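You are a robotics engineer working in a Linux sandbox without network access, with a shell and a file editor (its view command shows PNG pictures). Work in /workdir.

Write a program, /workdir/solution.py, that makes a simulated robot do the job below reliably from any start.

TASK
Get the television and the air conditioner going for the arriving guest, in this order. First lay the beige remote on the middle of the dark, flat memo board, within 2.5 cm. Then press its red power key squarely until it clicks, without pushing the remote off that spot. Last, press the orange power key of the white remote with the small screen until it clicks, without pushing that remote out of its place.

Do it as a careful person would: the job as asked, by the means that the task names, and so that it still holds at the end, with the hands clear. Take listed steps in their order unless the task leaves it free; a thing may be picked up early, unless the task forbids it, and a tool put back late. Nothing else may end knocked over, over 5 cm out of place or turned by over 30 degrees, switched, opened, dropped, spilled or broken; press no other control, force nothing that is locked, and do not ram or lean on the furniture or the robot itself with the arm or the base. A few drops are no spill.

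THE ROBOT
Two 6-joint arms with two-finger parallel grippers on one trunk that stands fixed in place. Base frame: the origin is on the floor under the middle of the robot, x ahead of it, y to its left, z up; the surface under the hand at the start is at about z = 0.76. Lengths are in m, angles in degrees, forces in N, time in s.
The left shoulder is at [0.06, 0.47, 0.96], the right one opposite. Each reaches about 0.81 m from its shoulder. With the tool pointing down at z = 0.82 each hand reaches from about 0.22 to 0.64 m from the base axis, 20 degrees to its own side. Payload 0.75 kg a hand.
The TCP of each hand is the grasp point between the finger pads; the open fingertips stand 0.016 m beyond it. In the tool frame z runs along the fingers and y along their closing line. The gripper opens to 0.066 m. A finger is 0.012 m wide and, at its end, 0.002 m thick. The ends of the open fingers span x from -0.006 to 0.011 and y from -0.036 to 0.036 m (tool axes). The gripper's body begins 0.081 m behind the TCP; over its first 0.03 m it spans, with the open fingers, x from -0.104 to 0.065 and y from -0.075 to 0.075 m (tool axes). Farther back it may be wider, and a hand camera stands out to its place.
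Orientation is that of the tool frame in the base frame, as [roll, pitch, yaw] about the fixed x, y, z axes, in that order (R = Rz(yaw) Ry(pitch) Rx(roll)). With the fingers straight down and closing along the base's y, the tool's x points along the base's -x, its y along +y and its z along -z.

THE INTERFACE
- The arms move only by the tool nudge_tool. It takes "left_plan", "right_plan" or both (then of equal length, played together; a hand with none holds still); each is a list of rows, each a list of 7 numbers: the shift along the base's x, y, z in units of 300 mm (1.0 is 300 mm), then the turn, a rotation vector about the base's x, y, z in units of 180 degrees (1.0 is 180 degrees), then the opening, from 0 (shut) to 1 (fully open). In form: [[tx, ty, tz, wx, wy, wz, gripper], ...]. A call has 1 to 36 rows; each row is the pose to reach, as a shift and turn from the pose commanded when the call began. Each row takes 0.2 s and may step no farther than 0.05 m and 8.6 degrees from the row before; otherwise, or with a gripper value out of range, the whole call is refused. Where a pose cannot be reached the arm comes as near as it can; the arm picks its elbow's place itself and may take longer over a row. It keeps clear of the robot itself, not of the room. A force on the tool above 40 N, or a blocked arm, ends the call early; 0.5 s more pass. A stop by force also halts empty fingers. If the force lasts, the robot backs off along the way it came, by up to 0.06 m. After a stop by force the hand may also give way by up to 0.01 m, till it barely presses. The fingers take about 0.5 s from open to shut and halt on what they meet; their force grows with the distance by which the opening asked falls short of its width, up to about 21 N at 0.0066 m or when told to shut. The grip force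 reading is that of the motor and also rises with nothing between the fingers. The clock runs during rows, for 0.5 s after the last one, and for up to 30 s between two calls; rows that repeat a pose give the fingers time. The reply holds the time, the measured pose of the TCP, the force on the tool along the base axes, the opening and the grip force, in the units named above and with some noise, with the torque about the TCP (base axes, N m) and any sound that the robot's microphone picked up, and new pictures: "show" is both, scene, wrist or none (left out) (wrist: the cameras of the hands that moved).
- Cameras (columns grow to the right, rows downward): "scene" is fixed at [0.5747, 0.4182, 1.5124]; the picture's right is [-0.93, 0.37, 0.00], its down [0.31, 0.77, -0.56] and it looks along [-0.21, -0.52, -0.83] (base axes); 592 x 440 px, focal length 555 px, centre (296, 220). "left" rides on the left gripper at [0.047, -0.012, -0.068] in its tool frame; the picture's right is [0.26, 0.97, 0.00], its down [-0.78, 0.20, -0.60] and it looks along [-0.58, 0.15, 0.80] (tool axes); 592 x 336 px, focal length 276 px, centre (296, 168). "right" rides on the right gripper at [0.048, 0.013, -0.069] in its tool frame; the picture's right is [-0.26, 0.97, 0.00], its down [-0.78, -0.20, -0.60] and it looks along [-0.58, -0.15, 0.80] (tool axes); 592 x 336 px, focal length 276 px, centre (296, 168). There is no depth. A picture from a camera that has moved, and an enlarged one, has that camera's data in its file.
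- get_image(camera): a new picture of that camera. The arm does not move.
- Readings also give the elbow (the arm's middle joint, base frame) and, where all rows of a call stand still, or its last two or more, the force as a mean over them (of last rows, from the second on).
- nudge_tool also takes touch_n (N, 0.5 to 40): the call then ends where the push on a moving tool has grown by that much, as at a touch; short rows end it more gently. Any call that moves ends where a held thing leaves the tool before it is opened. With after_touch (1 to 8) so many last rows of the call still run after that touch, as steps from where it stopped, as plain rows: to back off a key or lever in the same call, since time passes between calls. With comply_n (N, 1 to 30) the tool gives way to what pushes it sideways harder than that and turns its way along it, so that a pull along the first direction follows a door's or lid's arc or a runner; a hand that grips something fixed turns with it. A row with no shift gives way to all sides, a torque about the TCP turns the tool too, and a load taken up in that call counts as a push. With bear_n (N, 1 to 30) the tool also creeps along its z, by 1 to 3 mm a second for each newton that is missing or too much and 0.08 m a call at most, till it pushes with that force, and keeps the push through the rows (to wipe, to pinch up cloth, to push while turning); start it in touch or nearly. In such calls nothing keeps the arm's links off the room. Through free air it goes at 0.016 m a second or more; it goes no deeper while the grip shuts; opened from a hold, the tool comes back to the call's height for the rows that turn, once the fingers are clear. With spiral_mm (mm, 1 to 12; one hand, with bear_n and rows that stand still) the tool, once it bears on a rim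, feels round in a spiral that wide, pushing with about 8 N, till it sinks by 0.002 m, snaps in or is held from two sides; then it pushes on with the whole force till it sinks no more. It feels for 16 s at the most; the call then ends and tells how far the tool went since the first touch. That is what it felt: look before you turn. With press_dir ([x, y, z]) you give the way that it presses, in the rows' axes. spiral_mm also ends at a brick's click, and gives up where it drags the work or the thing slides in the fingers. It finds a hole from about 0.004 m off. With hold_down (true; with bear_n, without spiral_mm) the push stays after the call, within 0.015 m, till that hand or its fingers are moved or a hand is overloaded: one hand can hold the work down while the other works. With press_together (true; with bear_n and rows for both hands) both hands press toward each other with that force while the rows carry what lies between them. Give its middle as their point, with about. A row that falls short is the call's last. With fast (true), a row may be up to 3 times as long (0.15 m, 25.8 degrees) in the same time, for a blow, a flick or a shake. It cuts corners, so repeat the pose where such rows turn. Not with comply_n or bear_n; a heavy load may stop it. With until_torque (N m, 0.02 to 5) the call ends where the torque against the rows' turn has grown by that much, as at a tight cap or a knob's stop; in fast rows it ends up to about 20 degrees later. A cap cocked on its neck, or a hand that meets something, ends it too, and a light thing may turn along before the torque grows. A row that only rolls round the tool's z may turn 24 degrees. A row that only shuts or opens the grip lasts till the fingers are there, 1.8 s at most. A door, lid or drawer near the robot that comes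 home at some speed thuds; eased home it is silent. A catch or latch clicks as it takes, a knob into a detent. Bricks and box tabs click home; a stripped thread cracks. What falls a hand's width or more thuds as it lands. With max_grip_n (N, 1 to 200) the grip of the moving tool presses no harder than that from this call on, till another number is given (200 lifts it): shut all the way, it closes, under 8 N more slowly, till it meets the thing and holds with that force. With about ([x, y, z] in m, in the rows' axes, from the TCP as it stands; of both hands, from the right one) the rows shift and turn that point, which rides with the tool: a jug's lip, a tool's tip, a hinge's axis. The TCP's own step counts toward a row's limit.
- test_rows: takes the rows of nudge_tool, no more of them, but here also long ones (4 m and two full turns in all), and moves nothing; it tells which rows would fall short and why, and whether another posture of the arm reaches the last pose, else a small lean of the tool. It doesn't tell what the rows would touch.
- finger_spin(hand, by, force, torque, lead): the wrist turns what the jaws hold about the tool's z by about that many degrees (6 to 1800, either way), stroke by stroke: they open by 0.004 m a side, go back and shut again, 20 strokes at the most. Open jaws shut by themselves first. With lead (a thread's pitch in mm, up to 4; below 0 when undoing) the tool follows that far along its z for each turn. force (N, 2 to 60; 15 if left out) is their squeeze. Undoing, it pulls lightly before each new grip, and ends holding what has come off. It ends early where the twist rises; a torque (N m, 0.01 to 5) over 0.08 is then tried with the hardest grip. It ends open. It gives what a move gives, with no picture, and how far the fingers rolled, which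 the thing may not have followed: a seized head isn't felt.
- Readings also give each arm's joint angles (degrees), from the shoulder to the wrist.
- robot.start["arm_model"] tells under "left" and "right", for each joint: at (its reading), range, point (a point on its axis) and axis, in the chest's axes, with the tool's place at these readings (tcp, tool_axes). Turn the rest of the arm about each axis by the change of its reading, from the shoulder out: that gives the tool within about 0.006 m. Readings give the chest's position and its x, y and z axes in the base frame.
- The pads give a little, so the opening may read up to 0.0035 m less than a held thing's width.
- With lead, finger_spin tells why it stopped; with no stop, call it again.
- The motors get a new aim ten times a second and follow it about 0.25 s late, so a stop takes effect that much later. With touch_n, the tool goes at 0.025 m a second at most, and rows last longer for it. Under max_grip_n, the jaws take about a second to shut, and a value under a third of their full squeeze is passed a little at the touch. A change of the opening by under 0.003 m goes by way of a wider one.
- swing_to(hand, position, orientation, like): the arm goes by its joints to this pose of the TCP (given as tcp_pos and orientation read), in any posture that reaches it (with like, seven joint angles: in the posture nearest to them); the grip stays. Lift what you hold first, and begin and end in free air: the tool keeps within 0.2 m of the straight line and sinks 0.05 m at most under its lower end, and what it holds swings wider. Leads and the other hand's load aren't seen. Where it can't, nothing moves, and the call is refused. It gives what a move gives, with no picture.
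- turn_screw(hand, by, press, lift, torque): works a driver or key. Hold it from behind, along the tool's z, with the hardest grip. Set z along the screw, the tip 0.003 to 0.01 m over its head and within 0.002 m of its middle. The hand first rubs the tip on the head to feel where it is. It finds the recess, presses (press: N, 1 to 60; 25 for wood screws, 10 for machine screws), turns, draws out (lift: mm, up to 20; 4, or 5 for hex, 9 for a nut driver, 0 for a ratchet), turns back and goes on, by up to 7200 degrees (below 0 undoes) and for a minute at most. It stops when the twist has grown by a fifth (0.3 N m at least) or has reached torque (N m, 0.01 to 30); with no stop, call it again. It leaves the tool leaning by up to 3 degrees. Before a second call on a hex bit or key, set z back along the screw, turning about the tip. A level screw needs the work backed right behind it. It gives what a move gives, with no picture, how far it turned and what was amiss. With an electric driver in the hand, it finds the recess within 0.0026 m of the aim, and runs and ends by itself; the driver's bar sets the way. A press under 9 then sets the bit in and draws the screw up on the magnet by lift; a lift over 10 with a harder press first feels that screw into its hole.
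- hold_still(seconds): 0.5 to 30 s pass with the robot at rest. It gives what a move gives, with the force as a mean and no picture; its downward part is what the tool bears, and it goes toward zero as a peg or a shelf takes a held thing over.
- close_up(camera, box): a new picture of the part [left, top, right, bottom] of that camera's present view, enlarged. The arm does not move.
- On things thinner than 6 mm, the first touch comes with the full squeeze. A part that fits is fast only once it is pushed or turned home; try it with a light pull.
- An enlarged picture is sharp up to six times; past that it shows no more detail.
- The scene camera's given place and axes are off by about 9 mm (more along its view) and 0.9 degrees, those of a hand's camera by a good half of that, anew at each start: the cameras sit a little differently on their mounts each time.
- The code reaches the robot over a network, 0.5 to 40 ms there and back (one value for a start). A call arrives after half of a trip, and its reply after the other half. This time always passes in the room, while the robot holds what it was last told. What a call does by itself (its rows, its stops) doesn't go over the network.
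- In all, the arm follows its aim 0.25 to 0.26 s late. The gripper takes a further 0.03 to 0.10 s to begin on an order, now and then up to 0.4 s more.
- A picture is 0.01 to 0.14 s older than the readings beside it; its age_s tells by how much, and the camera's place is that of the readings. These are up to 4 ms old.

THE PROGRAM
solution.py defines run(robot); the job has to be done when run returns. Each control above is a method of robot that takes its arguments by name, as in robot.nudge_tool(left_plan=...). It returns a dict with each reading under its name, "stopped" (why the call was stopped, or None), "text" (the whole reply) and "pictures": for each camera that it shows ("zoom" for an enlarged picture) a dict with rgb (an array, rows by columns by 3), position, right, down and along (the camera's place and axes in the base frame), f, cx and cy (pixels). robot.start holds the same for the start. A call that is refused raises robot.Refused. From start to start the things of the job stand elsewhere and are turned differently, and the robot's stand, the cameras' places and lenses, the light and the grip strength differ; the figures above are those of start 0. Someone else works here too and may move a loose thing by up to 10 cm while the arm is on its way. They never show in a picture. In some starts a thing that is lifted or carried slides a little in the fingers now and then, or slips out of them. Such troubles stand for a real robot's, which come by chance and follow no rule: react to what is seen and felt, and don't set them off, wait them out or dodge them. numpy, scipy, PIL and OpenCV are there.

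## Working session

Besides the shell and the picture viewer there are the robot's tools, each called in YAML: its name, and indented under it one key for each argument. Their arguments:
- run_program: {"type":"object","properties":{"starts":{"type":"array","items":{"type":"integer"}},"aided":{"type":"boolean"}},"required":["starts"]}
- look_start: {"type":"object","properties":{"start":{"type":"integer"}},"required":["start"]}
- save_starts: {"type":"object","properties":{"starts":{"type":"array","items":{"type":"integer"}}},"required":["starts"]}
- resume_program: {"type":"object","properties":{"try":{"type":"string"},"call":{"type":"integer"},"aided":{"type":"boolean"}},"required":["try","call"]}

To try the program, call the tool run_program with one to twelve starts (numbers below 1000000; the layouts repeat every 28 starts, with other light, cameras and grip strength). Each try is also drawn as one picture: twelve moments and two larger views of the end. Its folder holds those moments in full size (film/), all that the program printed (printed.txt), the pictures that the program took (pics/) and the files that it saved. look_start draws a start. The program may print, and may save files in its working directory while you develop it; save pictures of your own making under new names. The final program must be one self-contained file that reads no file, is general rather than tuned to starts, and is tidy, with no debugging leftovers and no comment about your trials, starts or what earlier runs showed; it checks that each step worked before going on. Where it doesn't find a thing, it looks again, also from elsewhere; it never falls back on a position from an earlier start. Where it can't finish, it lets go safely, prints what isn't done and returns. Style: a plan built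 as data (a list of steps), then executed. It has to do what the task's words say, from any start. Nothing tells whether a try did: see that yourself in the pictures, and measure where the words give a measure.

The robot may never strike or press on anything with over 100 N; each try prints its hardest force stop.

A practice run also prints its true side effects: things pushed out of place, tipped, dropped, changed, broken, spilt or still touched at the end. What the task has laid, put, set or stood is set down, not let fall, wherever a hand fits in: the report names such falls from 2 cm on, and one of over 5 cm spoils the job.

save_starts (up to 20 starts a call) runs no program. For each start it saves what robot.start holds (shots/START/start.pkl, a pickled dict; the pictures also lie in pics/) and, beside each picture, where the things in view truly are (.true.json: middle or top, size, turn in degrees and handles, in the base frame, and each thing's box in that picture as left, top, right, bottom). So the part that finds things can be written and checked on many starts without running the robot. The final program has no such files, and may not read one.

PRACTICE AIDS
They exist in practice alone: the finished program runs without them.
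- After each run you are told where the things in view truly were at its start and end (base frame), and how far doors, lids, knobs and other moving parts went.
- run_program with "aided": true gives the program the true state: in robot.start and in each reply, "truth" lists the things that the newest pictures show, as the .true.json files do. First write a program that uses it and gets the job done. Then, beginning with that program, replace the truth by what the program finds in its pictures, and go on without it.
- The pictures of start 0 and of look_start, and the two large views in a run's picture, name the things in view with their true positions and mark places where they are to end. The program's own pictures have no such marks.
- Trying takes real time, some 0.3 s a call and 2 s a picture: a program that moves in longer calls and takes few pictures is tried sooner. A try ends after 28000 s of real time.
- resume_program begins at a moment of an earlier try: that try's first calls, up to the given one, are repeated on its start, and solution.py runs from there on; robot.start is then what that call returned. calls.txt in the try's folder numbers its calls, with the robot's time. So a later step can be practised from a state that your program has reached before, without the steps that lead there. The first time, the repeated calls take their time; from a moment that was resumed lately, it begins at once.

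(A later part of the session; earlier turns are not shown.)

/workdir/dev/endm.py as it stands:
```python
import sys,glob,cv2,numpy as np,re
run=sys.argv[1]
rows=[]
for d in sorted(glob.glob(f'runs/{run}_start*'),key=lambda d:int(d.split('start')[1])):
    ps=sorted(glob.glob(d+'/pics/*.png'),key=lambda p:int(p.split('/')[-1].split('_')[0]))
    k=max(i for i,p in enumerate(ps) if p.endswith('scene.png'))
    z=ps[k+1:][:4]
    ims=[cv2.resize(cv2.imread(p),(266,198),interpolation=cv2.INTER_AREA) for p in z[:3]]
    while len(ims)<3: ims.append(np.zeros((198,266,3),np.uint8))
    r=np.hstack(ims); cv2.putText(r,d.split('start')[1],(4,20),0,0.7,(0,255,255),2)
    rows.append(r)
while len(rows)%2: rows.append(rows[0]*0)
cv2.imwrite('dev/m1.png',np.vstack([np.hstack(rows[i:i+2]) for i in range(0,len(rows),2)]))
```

run_program:
  starts: [308,309,310,311,312,313,314,315,316]
  aided: false

```text
start 308: the program ran to its end; ended at 296 s after 150 calls; force stops 0; side effects: none; picture: runs/035_start308/film.png
truly, at the start (base frame, m): TV remote middle [0.542, -0.139, 0.768], turned 90.0 degrees; memo board middle [0.561, 0.012, 0.764], turned -174.0 degrees; TV power key middle [0.605, -0.15, 0.776], slid to -0.0 (shut 0.0, open 0.002); air conditioner power key middle [0.513, 0.213, 0.778], slid to -0.0 (shut 0.0, open 0.002); air conditioner remote middle [0.483, 0.204, 0.769], turned 89.0 degrees; lid middle [0.35, 0.22, 0.931], turned 70.0 degrees; night light middle [0.315, 0.06, 0.835], turned 90.0 degrees; lid middle [0.345, 0.29, 0.931], turned 85.0 degrees; water bottle middle [0.35, 0.22, 0.847], turned 70.0 degrees; water bottle middle [0.345, 0.29, 0.847], turned 85.0 degrees; lid middle [0.35, 0.36, 0.931], turned 100.0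 degrees; cooler key middle [0.475, 0.195, 0.778], slid to -0.0 (shut 0.0, open 0.002); warmer key middle [0.475, 0.214, 0.778], slid to -0.0 (shut 0.0, open 0.002); fan speed key middle [0.494, 0.194, 0.778], slid to -0.0 (shut 0.0, open 0.002); swing key middle [0.494, 0.213, 0.778], slid to -0.0 (shut 0.0, open 0.002); water bottle middle [0.35, 0.36, 0.847], turned 100.0 degrees
truly, at the end (base frame, m): TV remote middle [0.562, 0.01, 0.775], turned -144.0 degrees; memo board middle [0.561, 0.012, 0.764], turned -174.0 degrees; TV power key middle [0.533, 0.067, 0.784], slid to -0.0 (shut 0.0, open 0.002); air conditioner power key middle [0.513, 0.213, 0.778], slid to -0.0 (shut 0.0, open 0.002); air conditioner remote middle [0.483, 0.204, 0.769], turned 89.0 degrees; lid middle [0.35, 0.36, 0.931], turned 100.0 degrees; lid middle [0.345, 0.29, 0.931], turned 85.0 degrees; water bottle middle [0.345, 0.43, 0.847], turned 115.0 degrees; water bottle middle [0.35, 0.36, 0.847], turned 100.0 degrees; lid middle [0.35, 0.22, 0.931], turned 70.0 degrees; water bottle middle [0.345, 0.29, 0.847], turned 85.0 degrees; water bottle middle [0.35, 0.22, 0.847], turned 70.0 degrees; wooden tray middle [0.46, -0.415, 0.791], turned 90.0 degrees
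truly, parts that move: TV power key slides from 0 (shut) to 2 (open) mm: -0 at the start, -0 to 1.5 on the way, -0 at the end; air conditioner power key slides from 0 (shut) to 2 (open) mm: -0 at the start, -0 to 1.5 on the way, -0 at the end; cooler key slides from 0 (shut) to 2 (open) mm: -0 at the start, -0 to -0 on the way, -0 at the end; warmer key slides from 0 (shut) to 2 (open) mm: -0 at the start, -0 to -0 on the way, -0 at the end; fan speed key slides from 0 (shut) to 2 (open) mm: -0 at the start, -0 to -0 on the way, -0 at the end; swing key slides from 0 (shut) to 2 (open) mm: -0 at the start, -0 to -0 on the way, -0 at the end; volume down key slides from 0 (shut) to 2 (open) mm: -0 at the start, -0 to -0 on the way, -0 at the end; last channel key slides from 0 (shut) to 2 (open) mm: -0 at the start, -0 to -0 on the way, -0 at the end
Next: align the hands with the scene camera
Next: lay the beige remote on the middle of the memo board
Next: lay the beige remote on the middle of the memo board
Next: press the red power key of the beige remote
Next: press the orange power key of the white remote
Done: the beige remote lies on the memo board and both power keys have clicked.

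start 309: the program ran to its end; ended at 304 s after 150 calls; force stops 0; side effects: none; picture: runs/035_start309/film.png
truly, at the start (base frame, m): TV remote middle [0.627, -0.203, 0.768], turned 90.0 degrees; memo board middle [0.578, -0.064, 0.764], turned -66.0 degrees; TV power key middle [0.69, -0.214, 0.776], slid to -0.0 (shut 0.0, open 0.002); air conditioner power key middle [0.473, 0.075, 0.778], slid to -0.0 (shut 0.0, open 0.002); air conditioner remote middle [0.5, 0.09, 0.769], turned -78.0 degrees; lid middle [0.35, 0.12, 0.931], turned 70.0 degrees; lid middle [0.345, 0.19, 0.931], turned 85.0 degrees; water bottle middle [0.35, 0.12, 0.847], turned 70.0 degrees; night light middle [0.315, -0.04, 0.835], turned 90.0 degrees; water bottle middle [0.345, 0.19, 0.847], turned 85.0 degrees; lid middle [0.35, 0.26, 0.931], turned 100.0 degrees; display light key middle [0.452, 0.07, 0.778], slid to -0.0 (shut 0.0, open 0.002); sleep key middle [0.448, 0.089, 0.778], slid to -0.0 (shut 0.0, open 0.002); mode key middle [0.469, 0.093, 0.778], slid to -0.0 (shut 0.0, open 0.002); swing key middle [0.491, 0.078, 0.778], slid to -0.0 (shut 0.0, open 0.002); fan speed key middle [0.487, 0.097, 0.778], slid to -0.0 (shut 0.0, open 0.002)
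truly, at the end (base frame, m): TV remote middle [0.581, -0.061, 0.775], turned -56.0 degrees; memo board middle [0.578, -0.064, 0.764], turned -66.0 degrees; TV power key middle [0.522, -0.087, 0.784], slid to -0.0 (shut 0.0, open 0.002); air conditioner power key middle [0.473, 0.074, 0.778], slid to -0.0 (shut 0.0, open 0.002); air conditioner remote middle [0.5, 0.09, 0.769], turned -78.0 degrees; lid middle [0.345, 0.33, 0.931], turned 115.0 degrees; lid middle [0.355, 0.44, 0.867], turned 90.0 degrees; lid middle [0.35, 0.26, 0.931], turned 100.0 degrees; tea tin middle [0.355, 0.44, 0.816], turned 90.0 degrees; water bottle middle [0.345, 0.33, 0.847], turned 115.0 degrees; lid middle [0.345, 0.19, 0.931], turned 85.0 degrees; water bottle middle [0.35, 0.26, 0.847], turned 100.0 degrees; mug middle [0.42, 0.57, 0.807], turned 60.0 degrees; water bottle middle [0.345, 0.19, 0.847], turned 85.0 degrees; lid middle [0.35, 0.12, 0.931], turned 70.0 degrees; wooden tray middle [0.46, -0.515, 0.791], turned 90.0 degrees
truly, parts that move: TV power key slides from 0 (shut) to 2 (open) mm: -0 at the start, -0 to 1.5 on the way, -0 at the end; air conditioner power key slides from 0 (shut) to 2 (open) mm: -0 at the start, -0 to 1.5 on the way, -0 at the end; display light key slides from 0 (shut) to 2 (open) mm: -0 at the start, -0 to -0 on the way, -0 at the end; sleep key slides from 0 (shut) to 2 (open) mm: -0 at the start, -0 to -0 on the way, -0 at the end; mode key slides from 0 (shut) to 2 (open) mm: -0 at the start, -0 to -0 on the way, -0 at the end; swing key slides from 0 (shut) to 2 (open) mm: -0 at the start, -0 to -0 on the way, -0 at the end; fan speed key slides from 0 (shut) to 2 (open) mm: -0 at the start, -0 to -0 on the way, -0 at the end; TV remote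 key 0 slides from 0 (shut) to 2 (open) mm: -0 at the start, -0 to -0 on the way, -0 at the end
Next: align the hands with the scene camera
Next: lay the beige remote on the middle of the memo board
Next: lay the beige remote on the middle of the memo board
Next: press the red power key of the beige remote
Next: press the orange power key of the white remote
Done: the beige remote lies on the memo board and both power keys have clicked.

start 310: the program ran to its end; ended at 311 s after 150 calls; force stops 0; side effects: none; picture: runs/035_start310/film.png
truly, at the start (base frame, m): TV remote middle [0.614, -0.207, 0.768], turned 90.0 degrees; memo board middle [0.54, -0.062, 0.764], turned 112.0 degrees; air conditioner power key middle [0.585, 0.075, 0.778], slid to -0.0 (shut 0.0, open 0.002); air conditioner remote middle [0.612, 0.091, 0.769], turned -76.0 degrees; lid middle [0.35, 0.17, 0.931], turned 70.0 degrees; night light middle [0.315, 0.01, 0.835], turned 90.0 degrees; lid middle [0.345, 0.24, 0.931], turned 85.0 degrees; water bottle middle [0.35, 0.17, 0.847], turned 70.0 degrees; water bottle middle [0.345, 0.24, 0.847], turned 85.0 degrees; lid middle [0.35, 0.31, 0.931], turned 100.0 degrees; water bottle middle [0.35, 0.31, 0.847], turned 100.0 degrees; sleep key middle [0.56, 0.088, 0.778], slid to -0.0 (shut 0.0, open 0.002); display light key middle [0.565, 0.07, 0.778], slid to -0.0 (shut 0.0, open 0.002); mode key middle [0.581, 0.093, 0.778], slid to -0.0 (shut 0.0, open 0.002); fan speed key middle [0.599, 0.098, 0.778], slid to -0.0 (shut 0.0, open 0.002); swing key middle [0.604, 0.079, 0.778], slid to -0.0 (shut 0.0, open 0.002)
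truly, at the end (base frame, m): TV remote middle [0.543, -0.059, 0.775], turned -57.0 degrees; memo board middle [0.54, -0.062, 0.764], turned 112.0 degrees; TV power key middle [0.485, -0.084, 0.784], slid to -0.0 (shut 0.0, open 0.002); air conditioner power key middle [0.586, 0.074, 0.778], slid to -0.0 (shut 0.0, open 0.002); air conditioner remote middle [0.613, 0.091, 0.769], turned -76.0 degrees; lid middle [0.35, 0.31, 0.931], turned 100.0 degrees; lid middle [0.345, 0.24, 0.931], turned 85.0 degrees; water bottle middle [0.35, 0.31, 0.847], turned 100.0 degrees; lid middle [0.35, 0.17, 0.931], turned 70.0 degrees; water bottle middle [0.345, 0.24, 0.847], turned 85.0 degrees; wooden tray middle [0.46, -0.465, 0.791], turned 90.0 degrees; water bottle middle [0.35, 0.17, 0.847], turned 70.0 degrees
truly, parts that move: air conditioner power key slides from 0 (shut) to 2 (open) mm: -0 at the start, -0 to 1.5 on the way, -0 at the end; sleep key slides from 0 (shut) to 2 (open) mm: -0 at the start, -0 to -0 on the way, -0 at the end; display light key slides from 0 (shut) to 2 (open) mm: -0 at the start, -0 to -0 on the way, -0 at the end; mode key slides from 0 (shut) to 2 (open) mm: -0 at the start, -0 to -0 on the way, -0 at the end; fan speed key slides from 0 (shut) to 2 (open) mm: -0 at the start, -0 to -0 on the way, -0 at the end; swing key slides from 0 (shut) to 2 (open) mm: -0 at the start, -0 to -0 on the way, -0 at the end; TV power key slides from 0 (shut) to 2 (open) mm: -0 at the start, -0 to 1.5 on the way, -0 at the end; TV remote key 0 slides from 0 (shut) to 2 (open) mm: -0 at the start, -0 to -0 on the way, -0 at the end
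Next: align the hands with the scene camera
Next: lay the beige remote on the middle of the memo board
Next: lay the beige remote on the middle of the memo board
Next: press the red power key of the beige remote
Next: press the orange power key of the white remote
Done: the beige remote lies on the memo board and both power keys have clicked.

start 311: the program ran to its end; ended at 284 s after 144 calls; force stops 0; side effects: none; picture: runs/035_start311/film.png
truly, at the start (base frame, m): TV remote middle [0.442, -0.185, 0.768], turned 90.0 degrees; memo board middle [0.424, -0.035, 0.764], turned 179.0 degrees; TV power key middle [0.505, -0.196, 0.776], slid to -0.0 (shut 0.0, open 0.002); air conditioner power key middle [0.543, 0.091, 0.778], slid to -0.0 (shut 0.0, open 0.002); air conditioner remote middle [0.573, 0.081, 0.769], turned -125.0 degrees; lid middle [0.35, 0.17, 0.931], turned 70.0 degrees; lid middle [0.345, 0.24, 0.931], turned 85.0 degrees; night light middle [0.315, 0.01, 0.835], turned 90.0 degrees; TV remote key 6 middle [0.44, -0.197, 0.776], slid to -0.0 (shut 0.0, open 0.002); TV remote key 9 middle [0.423, -0.197, 0.776], slid to -0.0 (shut 0.0, open 0.002); TV remote key 3 middle [0.457, -0.197, 0.776], slid to -0.0 (shut 0.0, open 0.002); water bottle middle [0.35, 0.17, 0.847], turned 70.0 degrees; channel down key middle [0.478, -0.197, 0.776], slid to -0.0 (shut 0.0, open 0.002); TV remote key 5 middle [0.44, -0.185, 0.776], slid to -0.0 (shut 0.0, open 0.002); TV remote key 2 middle [0.457, -0.185, 0.776], slid to -0.0 (shut 0.0, open 0.002); channel up key middle [0.49, -0.197, 0.776], slid to -0.0 (shut 0.0, open 0.002)
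truly, at the end (base frame, m): TV remote middle [0.425, -0.034, 0.775], turned 9.0 degrees; memo board middle [0.424, -0.035, 0.764], turned 179.0 degrees; TV power key middle [0.425, -0.098, 0.784], slid to -0.0 (shut 0.0, open 0.002); air conditioner power key middle [0.543, 0.09, 0.778], slid to -0.0 (shut 0.0, open 0.002); air conditioner remote middle [0.573, 0.081, 0.769], turned -125.0 degrees; lid middle [0.345, 0.38, 0.931], turned 115.0 degrees; lid middle [0.35, 0.31, 0.931], turned 100.0 degrees; lid middle [0.355, 0.49, 0.867], turned 90.0 degrees; water bottle middle [0.345, 0.38, 0.847], turned 115.0 degrees; lid middle [0.345, 0.24, 0.931], turned 85.0 degrees; tea tin middle [0.355, 0.49, 0.816], turned 90.0 degrees; water bottle middle [0.35, 0.31, 0.847], turned 100.0 degrees; lid middle [0.35, 0.17, 0.931], turned 70.0 degrees; water bottle middle [0.345, 0.24, 0.847], turned 85.0 degrees; mug middle [0.42, 0.62, 0.807], turned 60.0 degrees; water bottle middle [0.35, 0.17, 0.847], turned 70.0 degrees
truly, parts that move: TV power key slides from 0 (shut) to 2 (open) mm: -0 at the start, -0 to 1.5 on the way, -0 at the end; air conditioner power key slides from 0 (shut) to 2 (open) mm: -0 at the start, -0 to 1.5 on the way, -0 at the end; TV remote key 6 slides from 0 (shut) to 2 (open) mm: -0 at the start, -0 to -0 on the way, -0 at the end; TV remote key 9 slides from 0 (shut) to 2 (open) mm: -0 at the start, -0 to -0 on the way, -0 at the end; TV remote key 3 slides from 0 (shut) to 2 (open) mm: -0 at the start, -0 to -0 on the way, -0 at the end; channel down key slides from 0 (shut) to 2 (open) mm: -0 at the start, -0 to -0 on the way, -0 at the end; TV remote key 5 slides from 0 (shut) to 2 (open) mm: -0 at the start, -0 to -0 on the way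, -0 at the end; TV remote key 2 slides from 0 (shut) to 2 (open) mm: -0 at the start, -0 to -0 on the way, -0 at the end
Next: align the hands with the scene camera
Next: lay the beige remote on the middle of the memo board
Setback: the right arm was stopped: stopped in row 24 (right hand): the held thing left the tool; the commanded pose is now the measured one
Next: lay the beige remote on the middle of the memo board
Next: press the red power key of the beige remote
Next: press the orange power key of the white remote
Done: the beige remote lies on the memo board and both power keys have clicked.

start 312: the program ran to its end; ended at 272 s after 134 calls; force stops 0; side effects: none; picture: runs/035_start312/film.png
truly, at the start (base frame, m): TV remote middle [0.595, -0.106, 0.768], turned 90.0 degrees; memo board middle [0.462, 0.011, 0.764], turned -111.0 degrees; TV power key middle [0.658, -0.117, 0.776], slid to -0.0 (shut 0.0, open 0.002); air conditioner power key middle [0.563, 0.174, 0.778], slid to -0.0 (shut 0.0, open 0.002); air conditioner remote middle [0.532, 0.168, 0.769], turned 84.0 degrees; lid middle [0.35, 0.22, 0.931], turned 70.0 degrees; night light middle [0.315, 0.06, 0.835], turned 90.0 degrees; lid middle [0.345, 0.29, 0.931], turned 85.0 degrees; water bottle middle [0.35, 0.22, 0.847], turned 70.0 degrees; lid middle [0.35, 0.36, 0.931], turned 100.0 degrees; water bottle middle [0.345, 0.29, 0.847], turned 85.0 degrees; water bottle middle [0.35, 0.36, 0.847], turned 100.0 degrees; lid middle [0.345, 0.43, 0.931], turned 115.0 degrees; cooler key middle [0.523, 0.159, 0.778], slid to -0.0 (shut 0.0, open 0.002); wooden tray middle [0.46, -0.415, 0.791], turned 90.0 degrees; warmer key middle [0.525, 0.178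, 0.778], slid to -0.0 (shut 0.0, open 0.002)
truly, at the end (base frame, m): TV remote middle [0.467, 0.015, 0.775], turned 129.0 degrees; memo board middle [0.462, 0.011, 0.764], turned -111.0 degrees; TV power key middle [0.523, 0.046, 0.784], slid to -0.0 (shut 0.0, open 0.002); air conditioner power key middle [0.563, 0.173, 0.778], slid to -0.0 (shut 0.0, open 0.002); air conditioner remote middle [0.532, 0.167, 0.769], turned 83.0 degrees; lid middle [0.345, 0.29, 0.931], turned 85.0 degrees; water bottle middle [0.35, 0.36, 0.847], turned 100.0 degrees; lid middle [0.35, 0.22, 0.931], turned 70.0 degrees; water bottle middle [0.345, 0.29, 0.847], turned 85.0 degrees; water bottle middle [0.35, 0.22, 0.847], turned 70.0 degrees; wooden tray middle [0.46, -0.415, 0.791], turned 90.0 degrees
truly, parts that move: TV power key slides from 0 (shut) to 2 (open) mm: -0 at the start, -0 to 1.5 on the way, -0 at the end; air conditioner power key slides from 0 (shut) to 2 (open) mm: -0 at the start, -0 to 1.5 on the way, -0 at the end; cooler key slides from 0 (shut) to 2 (open) mm: -0 at the start, -0 to -0 on the way, -0 at the end; warmer key slides from 0 (shut) to 2 (open) mm: -0 at the start, -0 to -0 on the way, -0 at the end; fan speed key slides from 0 (shut) to 2 (open) mm: -0 at the start, -0 to -0 on the way, -0 at the end; channel down key slides from 0 (shut) to 2 (open) mm: -0 at the start, -0 to -0 on the way, -0 at the end; TV remote key 0 slides from 0 (shut) to 2 (open) mm: -0 at the start, -0 to -0 on the way, -0 at the end; TV remote key 9 slides from 0 (shut) to 2 (open) mm: -0 at the start, -0 to -0 on the way, -0 at the end
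Next: align the hands with the scene camera
Next: lay the beige remote on the middle of the memo board
Setback: the right arm was stopped: stopped in row 9 (right hand): the held thing left the tool; the commanded pose is now the measured one
Next: lay the beige remote on the middle of the memo board
Next: press the red power key of the beige remote
Next: press the orange power key of the white remote
Done: the beige remote lies on the memo board and both power keys have clicked.

start 313: the program ran to its end; ended at 214 s after 105 calls; force stops 0; side effects: none; picture: runs/035_start313/film.png
truly, at the start (base frame, m): TV remote middle [0.6, -0.193, 0.768], turned 90.0 degrees; memo board middle [0.516, -0.063, 0.764], turned 114.0 degrees; TV power key middle [0.663, -0.204, 0.776], slid to -0.0 (shut 0.0, open 0.002); air conditioner power key middle [0.53, 0.083, 0.778], slid to -0.0 (shut 0.0, open 0.002); air conditioner remote middle [0.499, 0.076, 0.769], turned 85.0 degrees; lid middle [0.4, 0.17, 0.931], turned 70.0 degrees; lid middle [0.395, 0.24, 0.931], turned 85.0 degrees; water bottle middle [0.4, 0.17, 0.847], turned 70.0 degrees; water bottle middle [0.395, 0.24, 0.847], turned 85.0 degrees; lid middle [0.4, 0.31, 0.931], turned 100.0 degrees; night light middle [0.365, 0.01, 0.835], turned 90.0 degrees; warmer key middle [0.492, 0.086, 0.778], slid to -0.0 (shut 0.0, open 0.002); water bottle middle [0.4, 0.31, 0.847], turned 100.0 degrees; cooler key middle [0.49, 0.067, 0.778], slid to -0.0 (shut 0.0, open 0.002); swing key middle [0.511, 0.085, 0.778], slid to -0.0 (shut 0.0, open 0.002); fan speed key middle [0.509, 0.066, 0.778], slid to -0.0 (shut 0.0, open 0.002)
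truly, at the end (base frame, m): TV remote middle [0.518, -0.06, 0.775], turned 76.0 degrees; memo board middle [0.516, -0.063, 0.764], turned 114.0 degrees; TV power key middle [0.576, -0.086, 0.784], slid to -0.0 (shut 0.0, open 0.002); air conditioner power key middle [0.53, 0.083, 0.778], slid to -0.0 (shut 0.0, open 0.002); air conditioner remote middle [0.5, 0.076, 0.769], turned 85.0 degrees; lid middle [0.395, 0.24, 0.931], turned 85.0 degrees; water bottle middle [0.4, 0.31, 0.847], turned 100.0 degrees; lid middle [0.4, 0.17, 0.931], turned 70.0 degrees; water bottle middle [0.395, 0.24, 0.847], turned 85.0 degrees; water bottle middle [0.4, 0.17, 0.847], turned 70.0 degrees
truly, parts that move: TV power key slides from 0 (shut) to 2 (open) mm: -0 at the start, -0 to 1.5 on the way, -0 at the end; air conditioner power key slides from 0 (shut) to 2 (open) mm: -0 at the start, -0 to 1.5 on the way, -0 at the end; warmer key slides from 0 (shut) to 2 (open) mm: -0 at the start, -0 to -0 on the way, -0 at the end; cooler key slides from 0 (shut) to 2 (open) mm: -0 at the start, -0 to -0 on the way, -0 at the end; swing key slides from 0 (shut) to 2 (open) mm: -0 at the start, -0 to -0 on the way, -0 at the end; fan speed key slides from 0 (shut) to 2 (open) mm: -0 at the start, -0 to -0 on the way, -0 at the end; TV remote key 0 slides from 0 (shut) to 2 (open) mm: -0 at the start, -0 to -0 on the way, -0 at the end; TV remote key 7 slides from 0 (shut) to 2 (open) mm: -0 at the start, -0 to -0 on the way, -0 at the end
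Next: align the hands with the scene camera
Next: lay the beige remote on the middle of the memo board
Next: press the red power key of the beige remote
Next: press the orange power key of the white remote
Done: the beige remote lies on the memo board and both power keys have clicked.

start 314: the program ran to its end; ended at 624 s after 320 calls; force stops 0; side effects: none; picture: runs/035_start314/film.png
truly, at the start (base frame, m): TV remote middle [0.523, -0.131, 0.768], turned 90.0 degrees; memo board middle [0.515, -0.003, 0.764], turned -110.0 degrees; TV power key middle [0.586, -0.142, 0.776], slid to -0.0 (shut 0.0, open 0.002); air conditioner power key middle [0.489, 0.115, 0.778], slid to -0.0 (shut 0.0, open 0.002); air conditioner remote middle [0.517, 0.129, 0.769], turned -82.0 degrees; lid middle [0.4, 0.22, 0.931], turned 70.0 degrees; lid middle [0.395, 0.29, 0.931], turned 85.0 degrees; night light middle [0.365, 0.06, 0.835], turned 90.0 degrees; TV remote key 0 middle [0.487, -0.131, 0.776], slid to -0.0 (shut 0.0, open 0.002); water bottle middle [0.4, 0.22, 0.847], turned 70.0 degrees; TV remote key 9 middle [0.504, -0.143, 0.776], slid to -0.0 (shut 0.0, open 0.002); TV remote key 8 middle [0.504, -0.131, 0.776], slid to -0.0 (shut 0.0, open 0.002); TV remote key 7 middle [0.504, -0.12, 0.776], slid to -0.0 (shut 0.0, open 0.002); TV remote key 6 middle [0.521, -0.143, 0.776], slid to -0.0 (shut 0.0, open 0.002); TV remote key 5 middle [0.521, -0.131, 0.776], slid to -0.0 (shut 0.0, open 0.002); TV remote key 4 middle [0.521, -0.12, 0.776], slid to -0.0 (shut 0.0, open 0.002)
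truly, at the end (base frame, m): TV remote middle [0.576, -0.002, 0.775], turned -50.0 degrees; memo board middle [0.572, 0.001, 0.764], turned -110.0 degrees; TV power key middle [0.521, -0.035, 0.784], slid to -0.0 (shut 0.0, open 0.002); air conditioner power key middle [0.49, 0.115, 0.778], slid to -0.0 (shut 0.0, open 0.002); air conditioner remote middle [0.519, 0.129, 0.769], turned -82.0 degrees; lid middle [0.395, 0.29, 0.931], turned 85.0 degrees; water bottle middle [0.4, 0.36, 0.847], turned 100.0 degrees; lid middle [0.4, 0.22, 0.931], turned 70.0 degrees; water bottle middle [0.395, 0.29, 0.847], turned 85.0 degrees; water bottle middle [0.4, 0.22, 0.847], turned 70.0 degrees
truly, parts that move: TV power key slides from 0 (shut) to 2 (open) mm: -0 at the start, -0 to 1.5 on the way, -0 at the end; air conditioner power key slides from 0 (shut) to 2 (open) mm: -0 at the start, -0 to 1.5 on the way, -0 at the end; TV remote key 0 slides from 0 (shut) to 2 (open) mm: -0 at the start, -0 to -0 on the way, -0 at the end; TV remote key 9 slides from 0 (shut) to 2 (open) mm: -0 at the start, -0 to -0 on the way, -0 at the end; TV remote key 8 slides from 0 (shut) to 2 (open) mm: -0 at the start, -0 to -0 on the way, -0 at the end; TV remote key 7 slides from 0 (shut) to 2 (open) mm: -0 at the start, -0 to -0 on the way, -0 at the end; TV remote key 6 slides from 0 (shut) to 2 (open) mm: -0 at the start, -0 to -0 on the way, -0 at the end; TV remote key 5 slides from 0 (shut) to 2 (open) mm: -0 at the start, -0 to -0 on the way, -0 at the end
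Next: align the hands with the scene camera
Next: lay the beige remote on the middle of the memo board
Next: lay the beige remote on the middle of the memo board
Next: align the hands with the scene camera
Next: lay the beige remote on the middle of the memo board
Setback: the fingers don't get down beside the beige remote
Next: lay the beige remote on the middle of the memo board
Setback: the right arm was stopped: stopped in row 5 (right hand): the held thing left the tool; the commanded pose is now the measured one
Next: lay the beige remote on the middle of the memo board
Setback: the fingers don't get down beside the beige remote
Next: lay the beige remote on the middle of the memo board
Setback: the right arm was stopped: stopped in row 5 (right hand): the held thing left the tool; the commanded pose is now the measured one
Next: lay the beige remote on the middle of the memo board
Next: press the red power key of the beige remote
Next: press the orange power key of the white remote
Done: the beige remote lies on the memo board and both power keys have clicked.

start 315: the program ran to its end; ended at 262 s after 106 calls; force stops 0; side effects: none; picture: runs/035_start315/film.png
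truly, at the start (base frame, m): TV remote middle [0.606, -0.095, 0.768], turned 90.0 degrees; memo board middle [0.466, 0.052, 0.764], turned 16.0 degrees; air conditioner power key middle [0.573, 0.207, 0.778], slid to -0.0 (shut 0.0, open 0.002); air conditioner remote middle [0.542, 0.205, 0.769], turned 76.0 degrees; lid middle [0.4, 0.27, 0.931], turned 70.0 degrees; night light middle [0.365, 0.11, 0.835], turned 90.0 degrees; lid middle [0.395, 0.34, 0.931], turned 85.0 degrees; water bottle middle [0.4, 0.27, 0.847], turned 70.0 degrees; water bottle middle [0.395, 0.34, 0.847], turned 85.0 degrees; lid middle [0.4, 0.41, 0.931], turned 100.0 degrees; cooler key middle [0.532, 0.198, 0.778], slid to -0.0 (shut 0.0, open 0.002); warmer key middle [0.536, 0.216, 0.778], slid to -0.0 (shut 0.0, open 0.002); fan speed key middle [0.55, 0.193, 0.778], slid to -0.0 (shut 0.0, open 0.002); water bottle middle [0.4, 0.41, 0.847], turned 100.0 degrees; swing key middle [0.555, 0.212, 0.778], slid to -0.0 (shut 0.0, open 0.002); mode key middle [0.569, 0.189, 0.778], slid to -0.0 (shut 0.0, open 0.002)
truly, at the end (base frame, m): TV remote middle [0.47, 0.05, 0.775], turned 174.0 degrees; memo board middle [0.466, 0.052, 0.764], turned 16.0 degrees; TV power key middle [0.487, 0.111, 0.784], slid to -0.0 (shut 0.0, open 0.002); air conditioner power key middle [0.576, 0.206, 0.778], slid to -0.0 (shut 0.0, open 0.002); air conditioner remote middle [0.544, 0.204, 0.769], turned 76.0 degrees; lid middle [0.395, 0.48, 0.931], turned 115.0 degrees; lid middle [0.4, 0.41, 0.931], turned 100.0 degrees; lid middle [0.395, 0.34, 0.931], turned 85.0 degrees; lid middle [0.4, 0.27, 0.931], turned 70.0 degrees; water bottle middle [0.395, 0.48, 0.847], turned 115.0 degrees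; lid middle [0.405, 0.59, 0.867], turned 90.0 degrees; water bottle middle [0.4, 0.41, 0.847], turned 100.0 degrees; water bottle middle [0.395, 0.34, 0.847], turned 85.0 degrees; tea tin middle [0.405, 0.59, 0.816], turned 90.0 degrees; water bottle middle [0.4, 0.27, 0.847], turned 70.0 degrees
truly, parts that move: air conditioner power key slides from 0 (shut) to 2 (open) mm: -0 at the start, -0 to 1.5 on the way, -0 at the end; cooler key slides from 0 (shut) to 2 (open) mm: -0 at the start, -0 to -0 on the way, -0 at the end; warmer key slides from 0 (shut) to 2 (open) mm: -0 at the start, -0 to -0 on the way, -0 at the end; fan speed key slides from 0 (shut) to 2 (open) mm: -0 at the start, -0 to -0 on the way, -0 at the end; swing key slides from 0 (shut) to 2 (open) mm: -0 at the start, -0 to -0 on the way, -0 at the end; mode key slides from 0 (shut) to 2 (open) mm: -0 at the start, -0 to -0 on the way, -0 at the end; TV power key slides from 0 (shut) to 2 (open) mm: -0 at the start, -0 to 1.5 on the way, -0 at the end; TV remote key 0 slides from 0 (shut) to 2 (open) mm: -0 at the start, -0 to -0 on the way, -0 at the end
Next: align the hands with the scene camera
Next: lay the beige remote on the middle of the memo board
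Next: press the red power key of the beige remote
Next: press the orange power key of the white remote
Done: the beige remote lies on the memo board and both power keys have clicked.

start 316: the program ran to its end; ended at 294 s after 143 calls; force stops 0; side effects: none; picture: runs/035_start316/film.png
truly, at the start (base frame, m): TV remote middle [0.598, -0.217, 0.768], turned 90.0 degrees; memo board middle [0.636, -0.098, 0.764], turned 77.0 degrees; air conditioner power key middle [0.544, 0.055, 0.778], slid to -0.0 (shut 0.0, open 0.002); air conditioner remote middle [0.514, 0.046, 0.769], turned 90.0 degrees; lid middle [0.35, 0.12, 0.931], turned 70.0 degrees; lid middle [0.345, 0.19, 0.931], turned 85.0 degrees; lid middle [0.35, 0.26, 0.931], turned 100.0 degrees; water bottle middle [0.35, 0.12, 0.847], turned 70.0 degrees; water bottle middle [0.345, 0.19, 0.847], turned 85.0 degrees; night light middle [0.315, -0.04, 0.835], turned 90.0 degrees; lid middle [0.345, 0.33, 0.931], turned 115.0 degrees; water bottle middle [0.35, 0.26, 0.847], turned 100.0 degrees; water bottle middle [0.345, 0.33, 0.847], turned 115.0 degrees; TV remote key 0 middle [0.562, -0.217, 0.776], slid to -0.0 (shut 0.0, open 0.002); warmer key middle [0.506, 0.056, 0.778], slid to -0.0 (shut 0.0, open 0.002); cooler key middle [0.506, 0.037, 0.778], slid to -0.0 (shut 0.0, open 0.002)
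truly, at the end (base frame, m): TV remote middle [0.637, -0.101, 0.775], turned -54.0 degrees; memo board middle [0.636, -0.098, 0.764], turned 77.0 degrees; TV power key middle [0.58, -0.129, 0.784], slid to -0.0 (shut 0.0, open 0.002); air conditioner power key middle [0.544, 0.056, 0.778], slid to -0.0 (shut 0.0, open 0.002); air conditioner remote middle [0.514, 0.046, 0.769], turned 90.0 degrees; lid middle [0.345, 0.33, 0.931], turned 115.0 degrees; lid middle [0.355, 0.44, 0.867], turned 90.0 degrees; lid middle [0.35, 0.26, 0.931], turned 100.0 degrees; tea tin middle [0.355, 0.44, 0.816], turned 90.0 degrees; water bottle middle [0.345, 0.33, 0.847], turned 115.0 degrees; lid middle [0.345, 0.19, 0.931], turned 85.0 degrees; water bottle middle [0.35, 0.26, 0.847], turned 100.0 degrees; mug middle [0.42, 0.57, 0.807], turned 60.0 degrees; water bottle middle [0.345, 0.19, 0.847], turned 85.0 degrees; lid middle [0.35, 0.12, 0.931], turned 70.0 degrees; wooden tray middle [0.46, -0.515, 0.791], turned 90.0 degrees
truly, parts that move: air conditioner power key slides from 0 (shut) to 2 (open) mm: -0 at the start, -0 to 1.5 on the way, -0 at the end; TV remote key 0 slides from 0 (shut) to 2 (open) mm: -0 at the start, -0 to -0 on the way, -0 at the end; warmer key slides from 0 (shut) to 2 (open) mm: -0 at the start, -0 to -0 on the way, -0 at the end; cooler key slides from 0 (shut) to 2 (open) mm: -0 at the start, -0 to -0 on the way, -0 at the end; swing key slides from 0 (shut) to 2 (open) mm: -0 at the start, -0 to -0 on the way, -0 at the end; TV power key slides from 0 (shut) to 2 (open) mm: -0 at the start, -0 to 1.5 on the way, -0 at the end; TV remote key 7 slides from 0 (shut) to 2 (open) mm: -0 at the start, -0 to -0 on the way, -0 at the end; TV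 remote key 8 slides from 0 (shut) to 2 (open) mm: -0 at the start, -0 to -0 on the way, -0 at the end
Next: align the hands with the scene camera
Next: lay the beige remote on the middle of the memo board
Next: lay the beige remote on the middle of the memo board
Next: press the red power key of the beige remote
Next: press the orange power key of the white remote
Done: the beige remote lies on the memo board and both power keys have clicked.
```

```bash
cd /workdir && cp solution.py dev/final_035.py && python3 dev/endm.py 035
```

```text
(no output)
```

View /workdir/dev/m1.png

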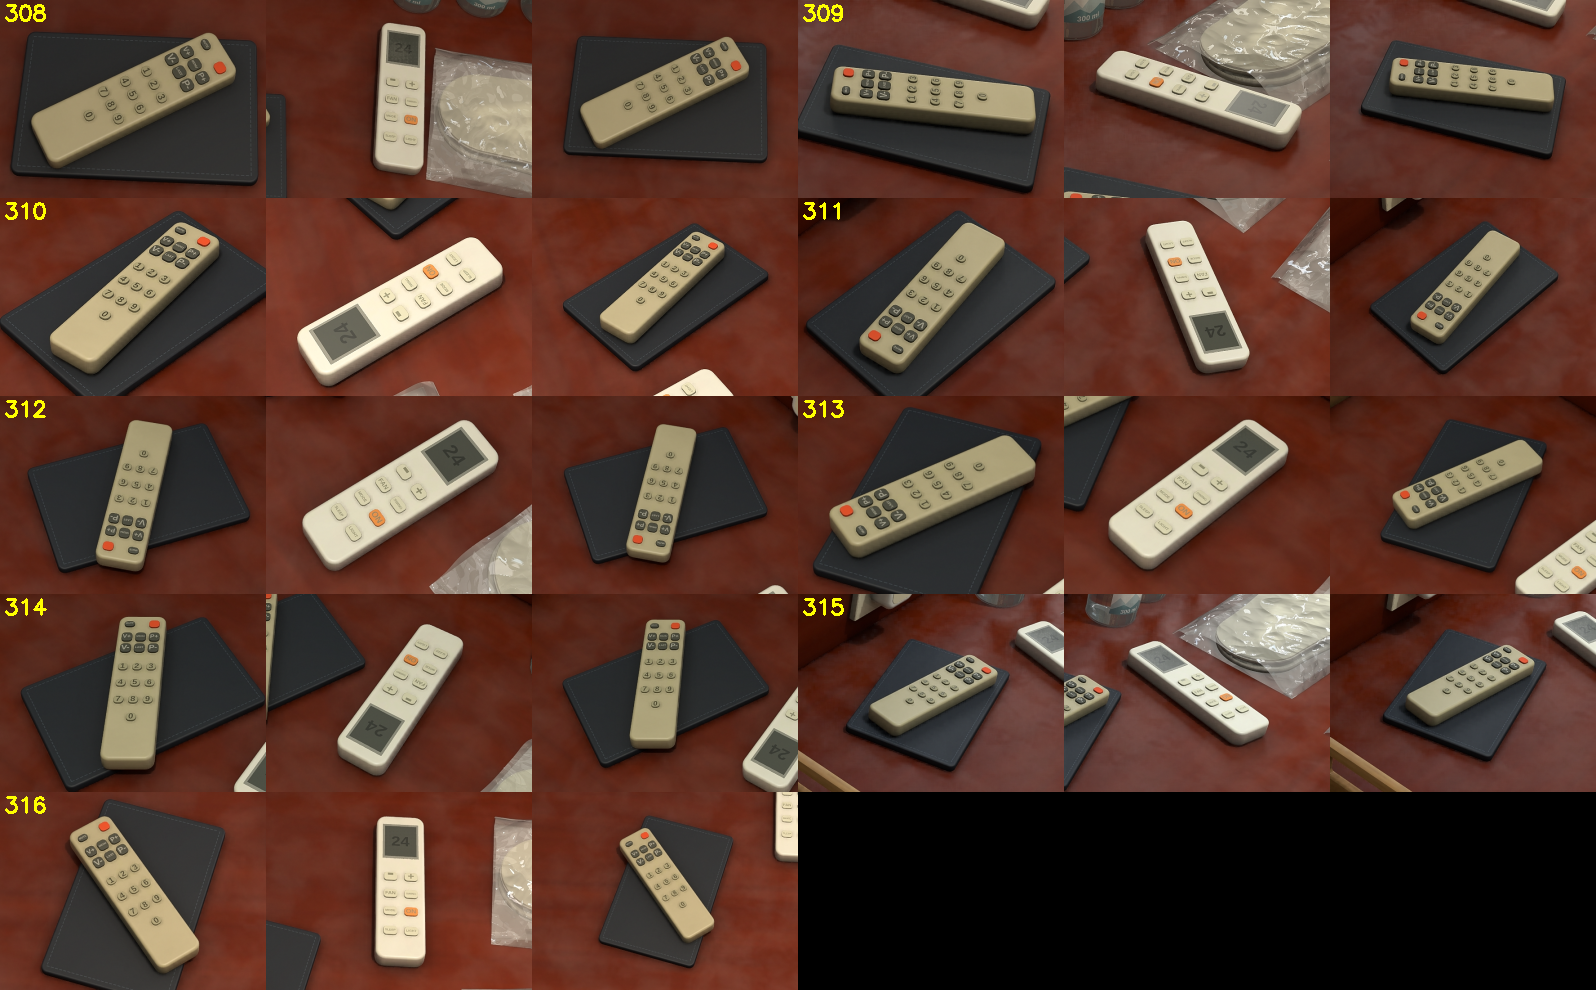

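View /workdir/runs/035_start314/film.png

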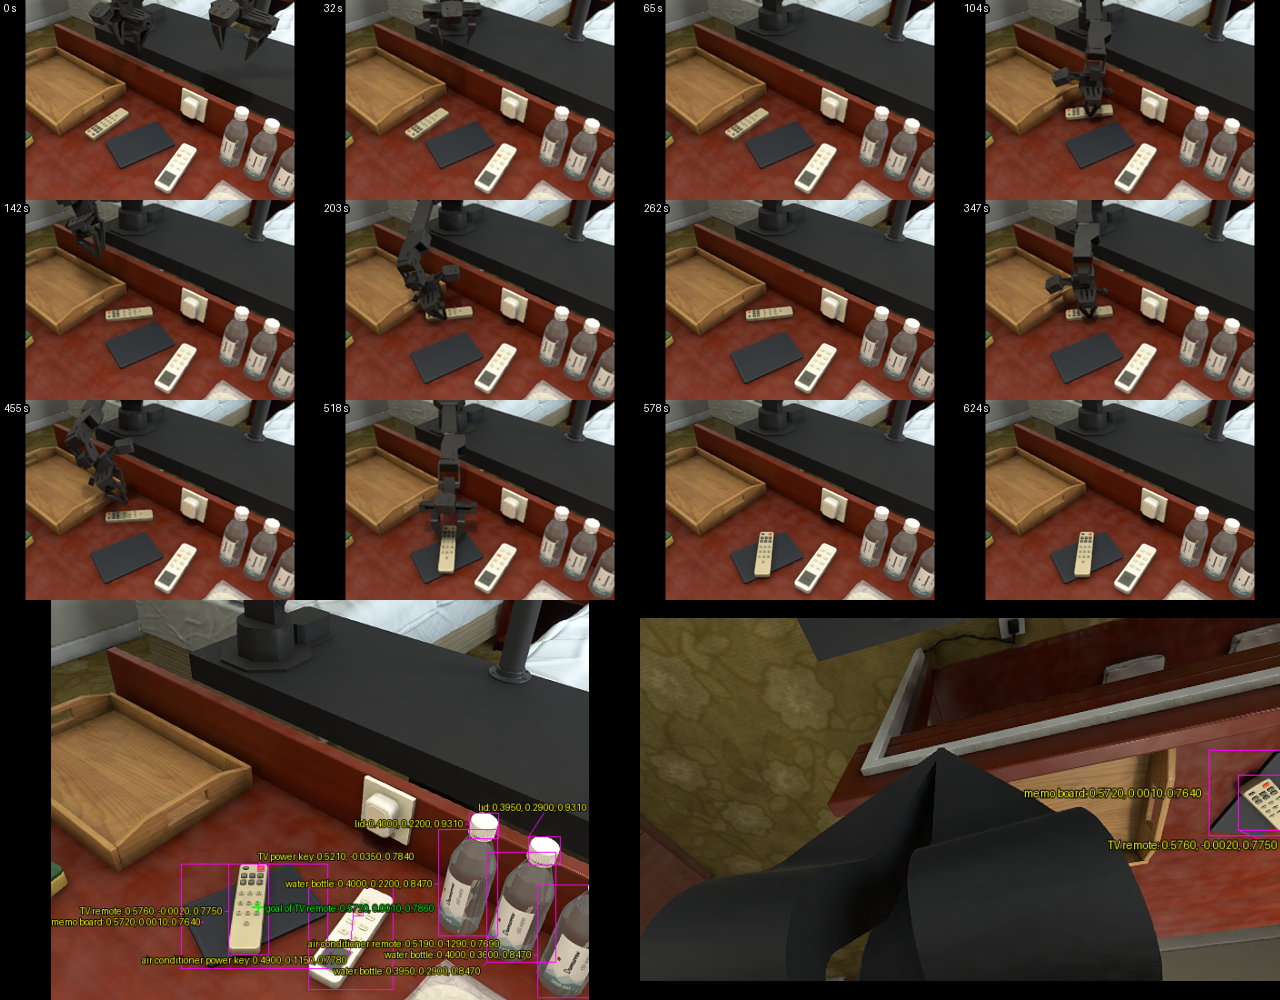

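```bash
cd /workdir && cmp solution.py dev/final_035.py && echo "solution.py is the clean build" && ls runs/035_start314/pics/*.png | sed 's/.*\///;s/.png//' | sort -n | grep -v zoom | tr '\n' ' '
```

```text
solution.py is the clean build
000_left 000_right 000_scene 004_scene 013_right 014_right 020_left 021_left 026_scene 036_right 038_right 040_right 044_right 053_right 057_right 061_right 079_scene 088_right 090_right 093_right 096_right 106_right 110_right 114_right 136_scene 143_right 144_right 150_left 151_left 155_scene 164_right 166_right 168_right 172_right 183_scene 191_right 193_right 195_right 198_right 207_right 214_scene 223_right 225_right 227_right 231_right 242_scene 249_right 252_right 254_right 257_right 266_right 275_scene 283_right 286_right 288_right 291_right 299_right 302_right 306_right 319_scene 326_right 328_right 330_right 333_right 340_scene 347_left 349_left 351_left 354_left 361_scene 
```

```bash
cd /workdir && cmp solution.py dev/final_035.py && echo same && wc -l solution.py && ls
```

```text
same
1529 solution.py
dev
m1.png
pics
runs
shots
solution.py
src
src_ctx2
src_ctx3
src_ctx5
src_ctx6
src_ctx8
start0
```

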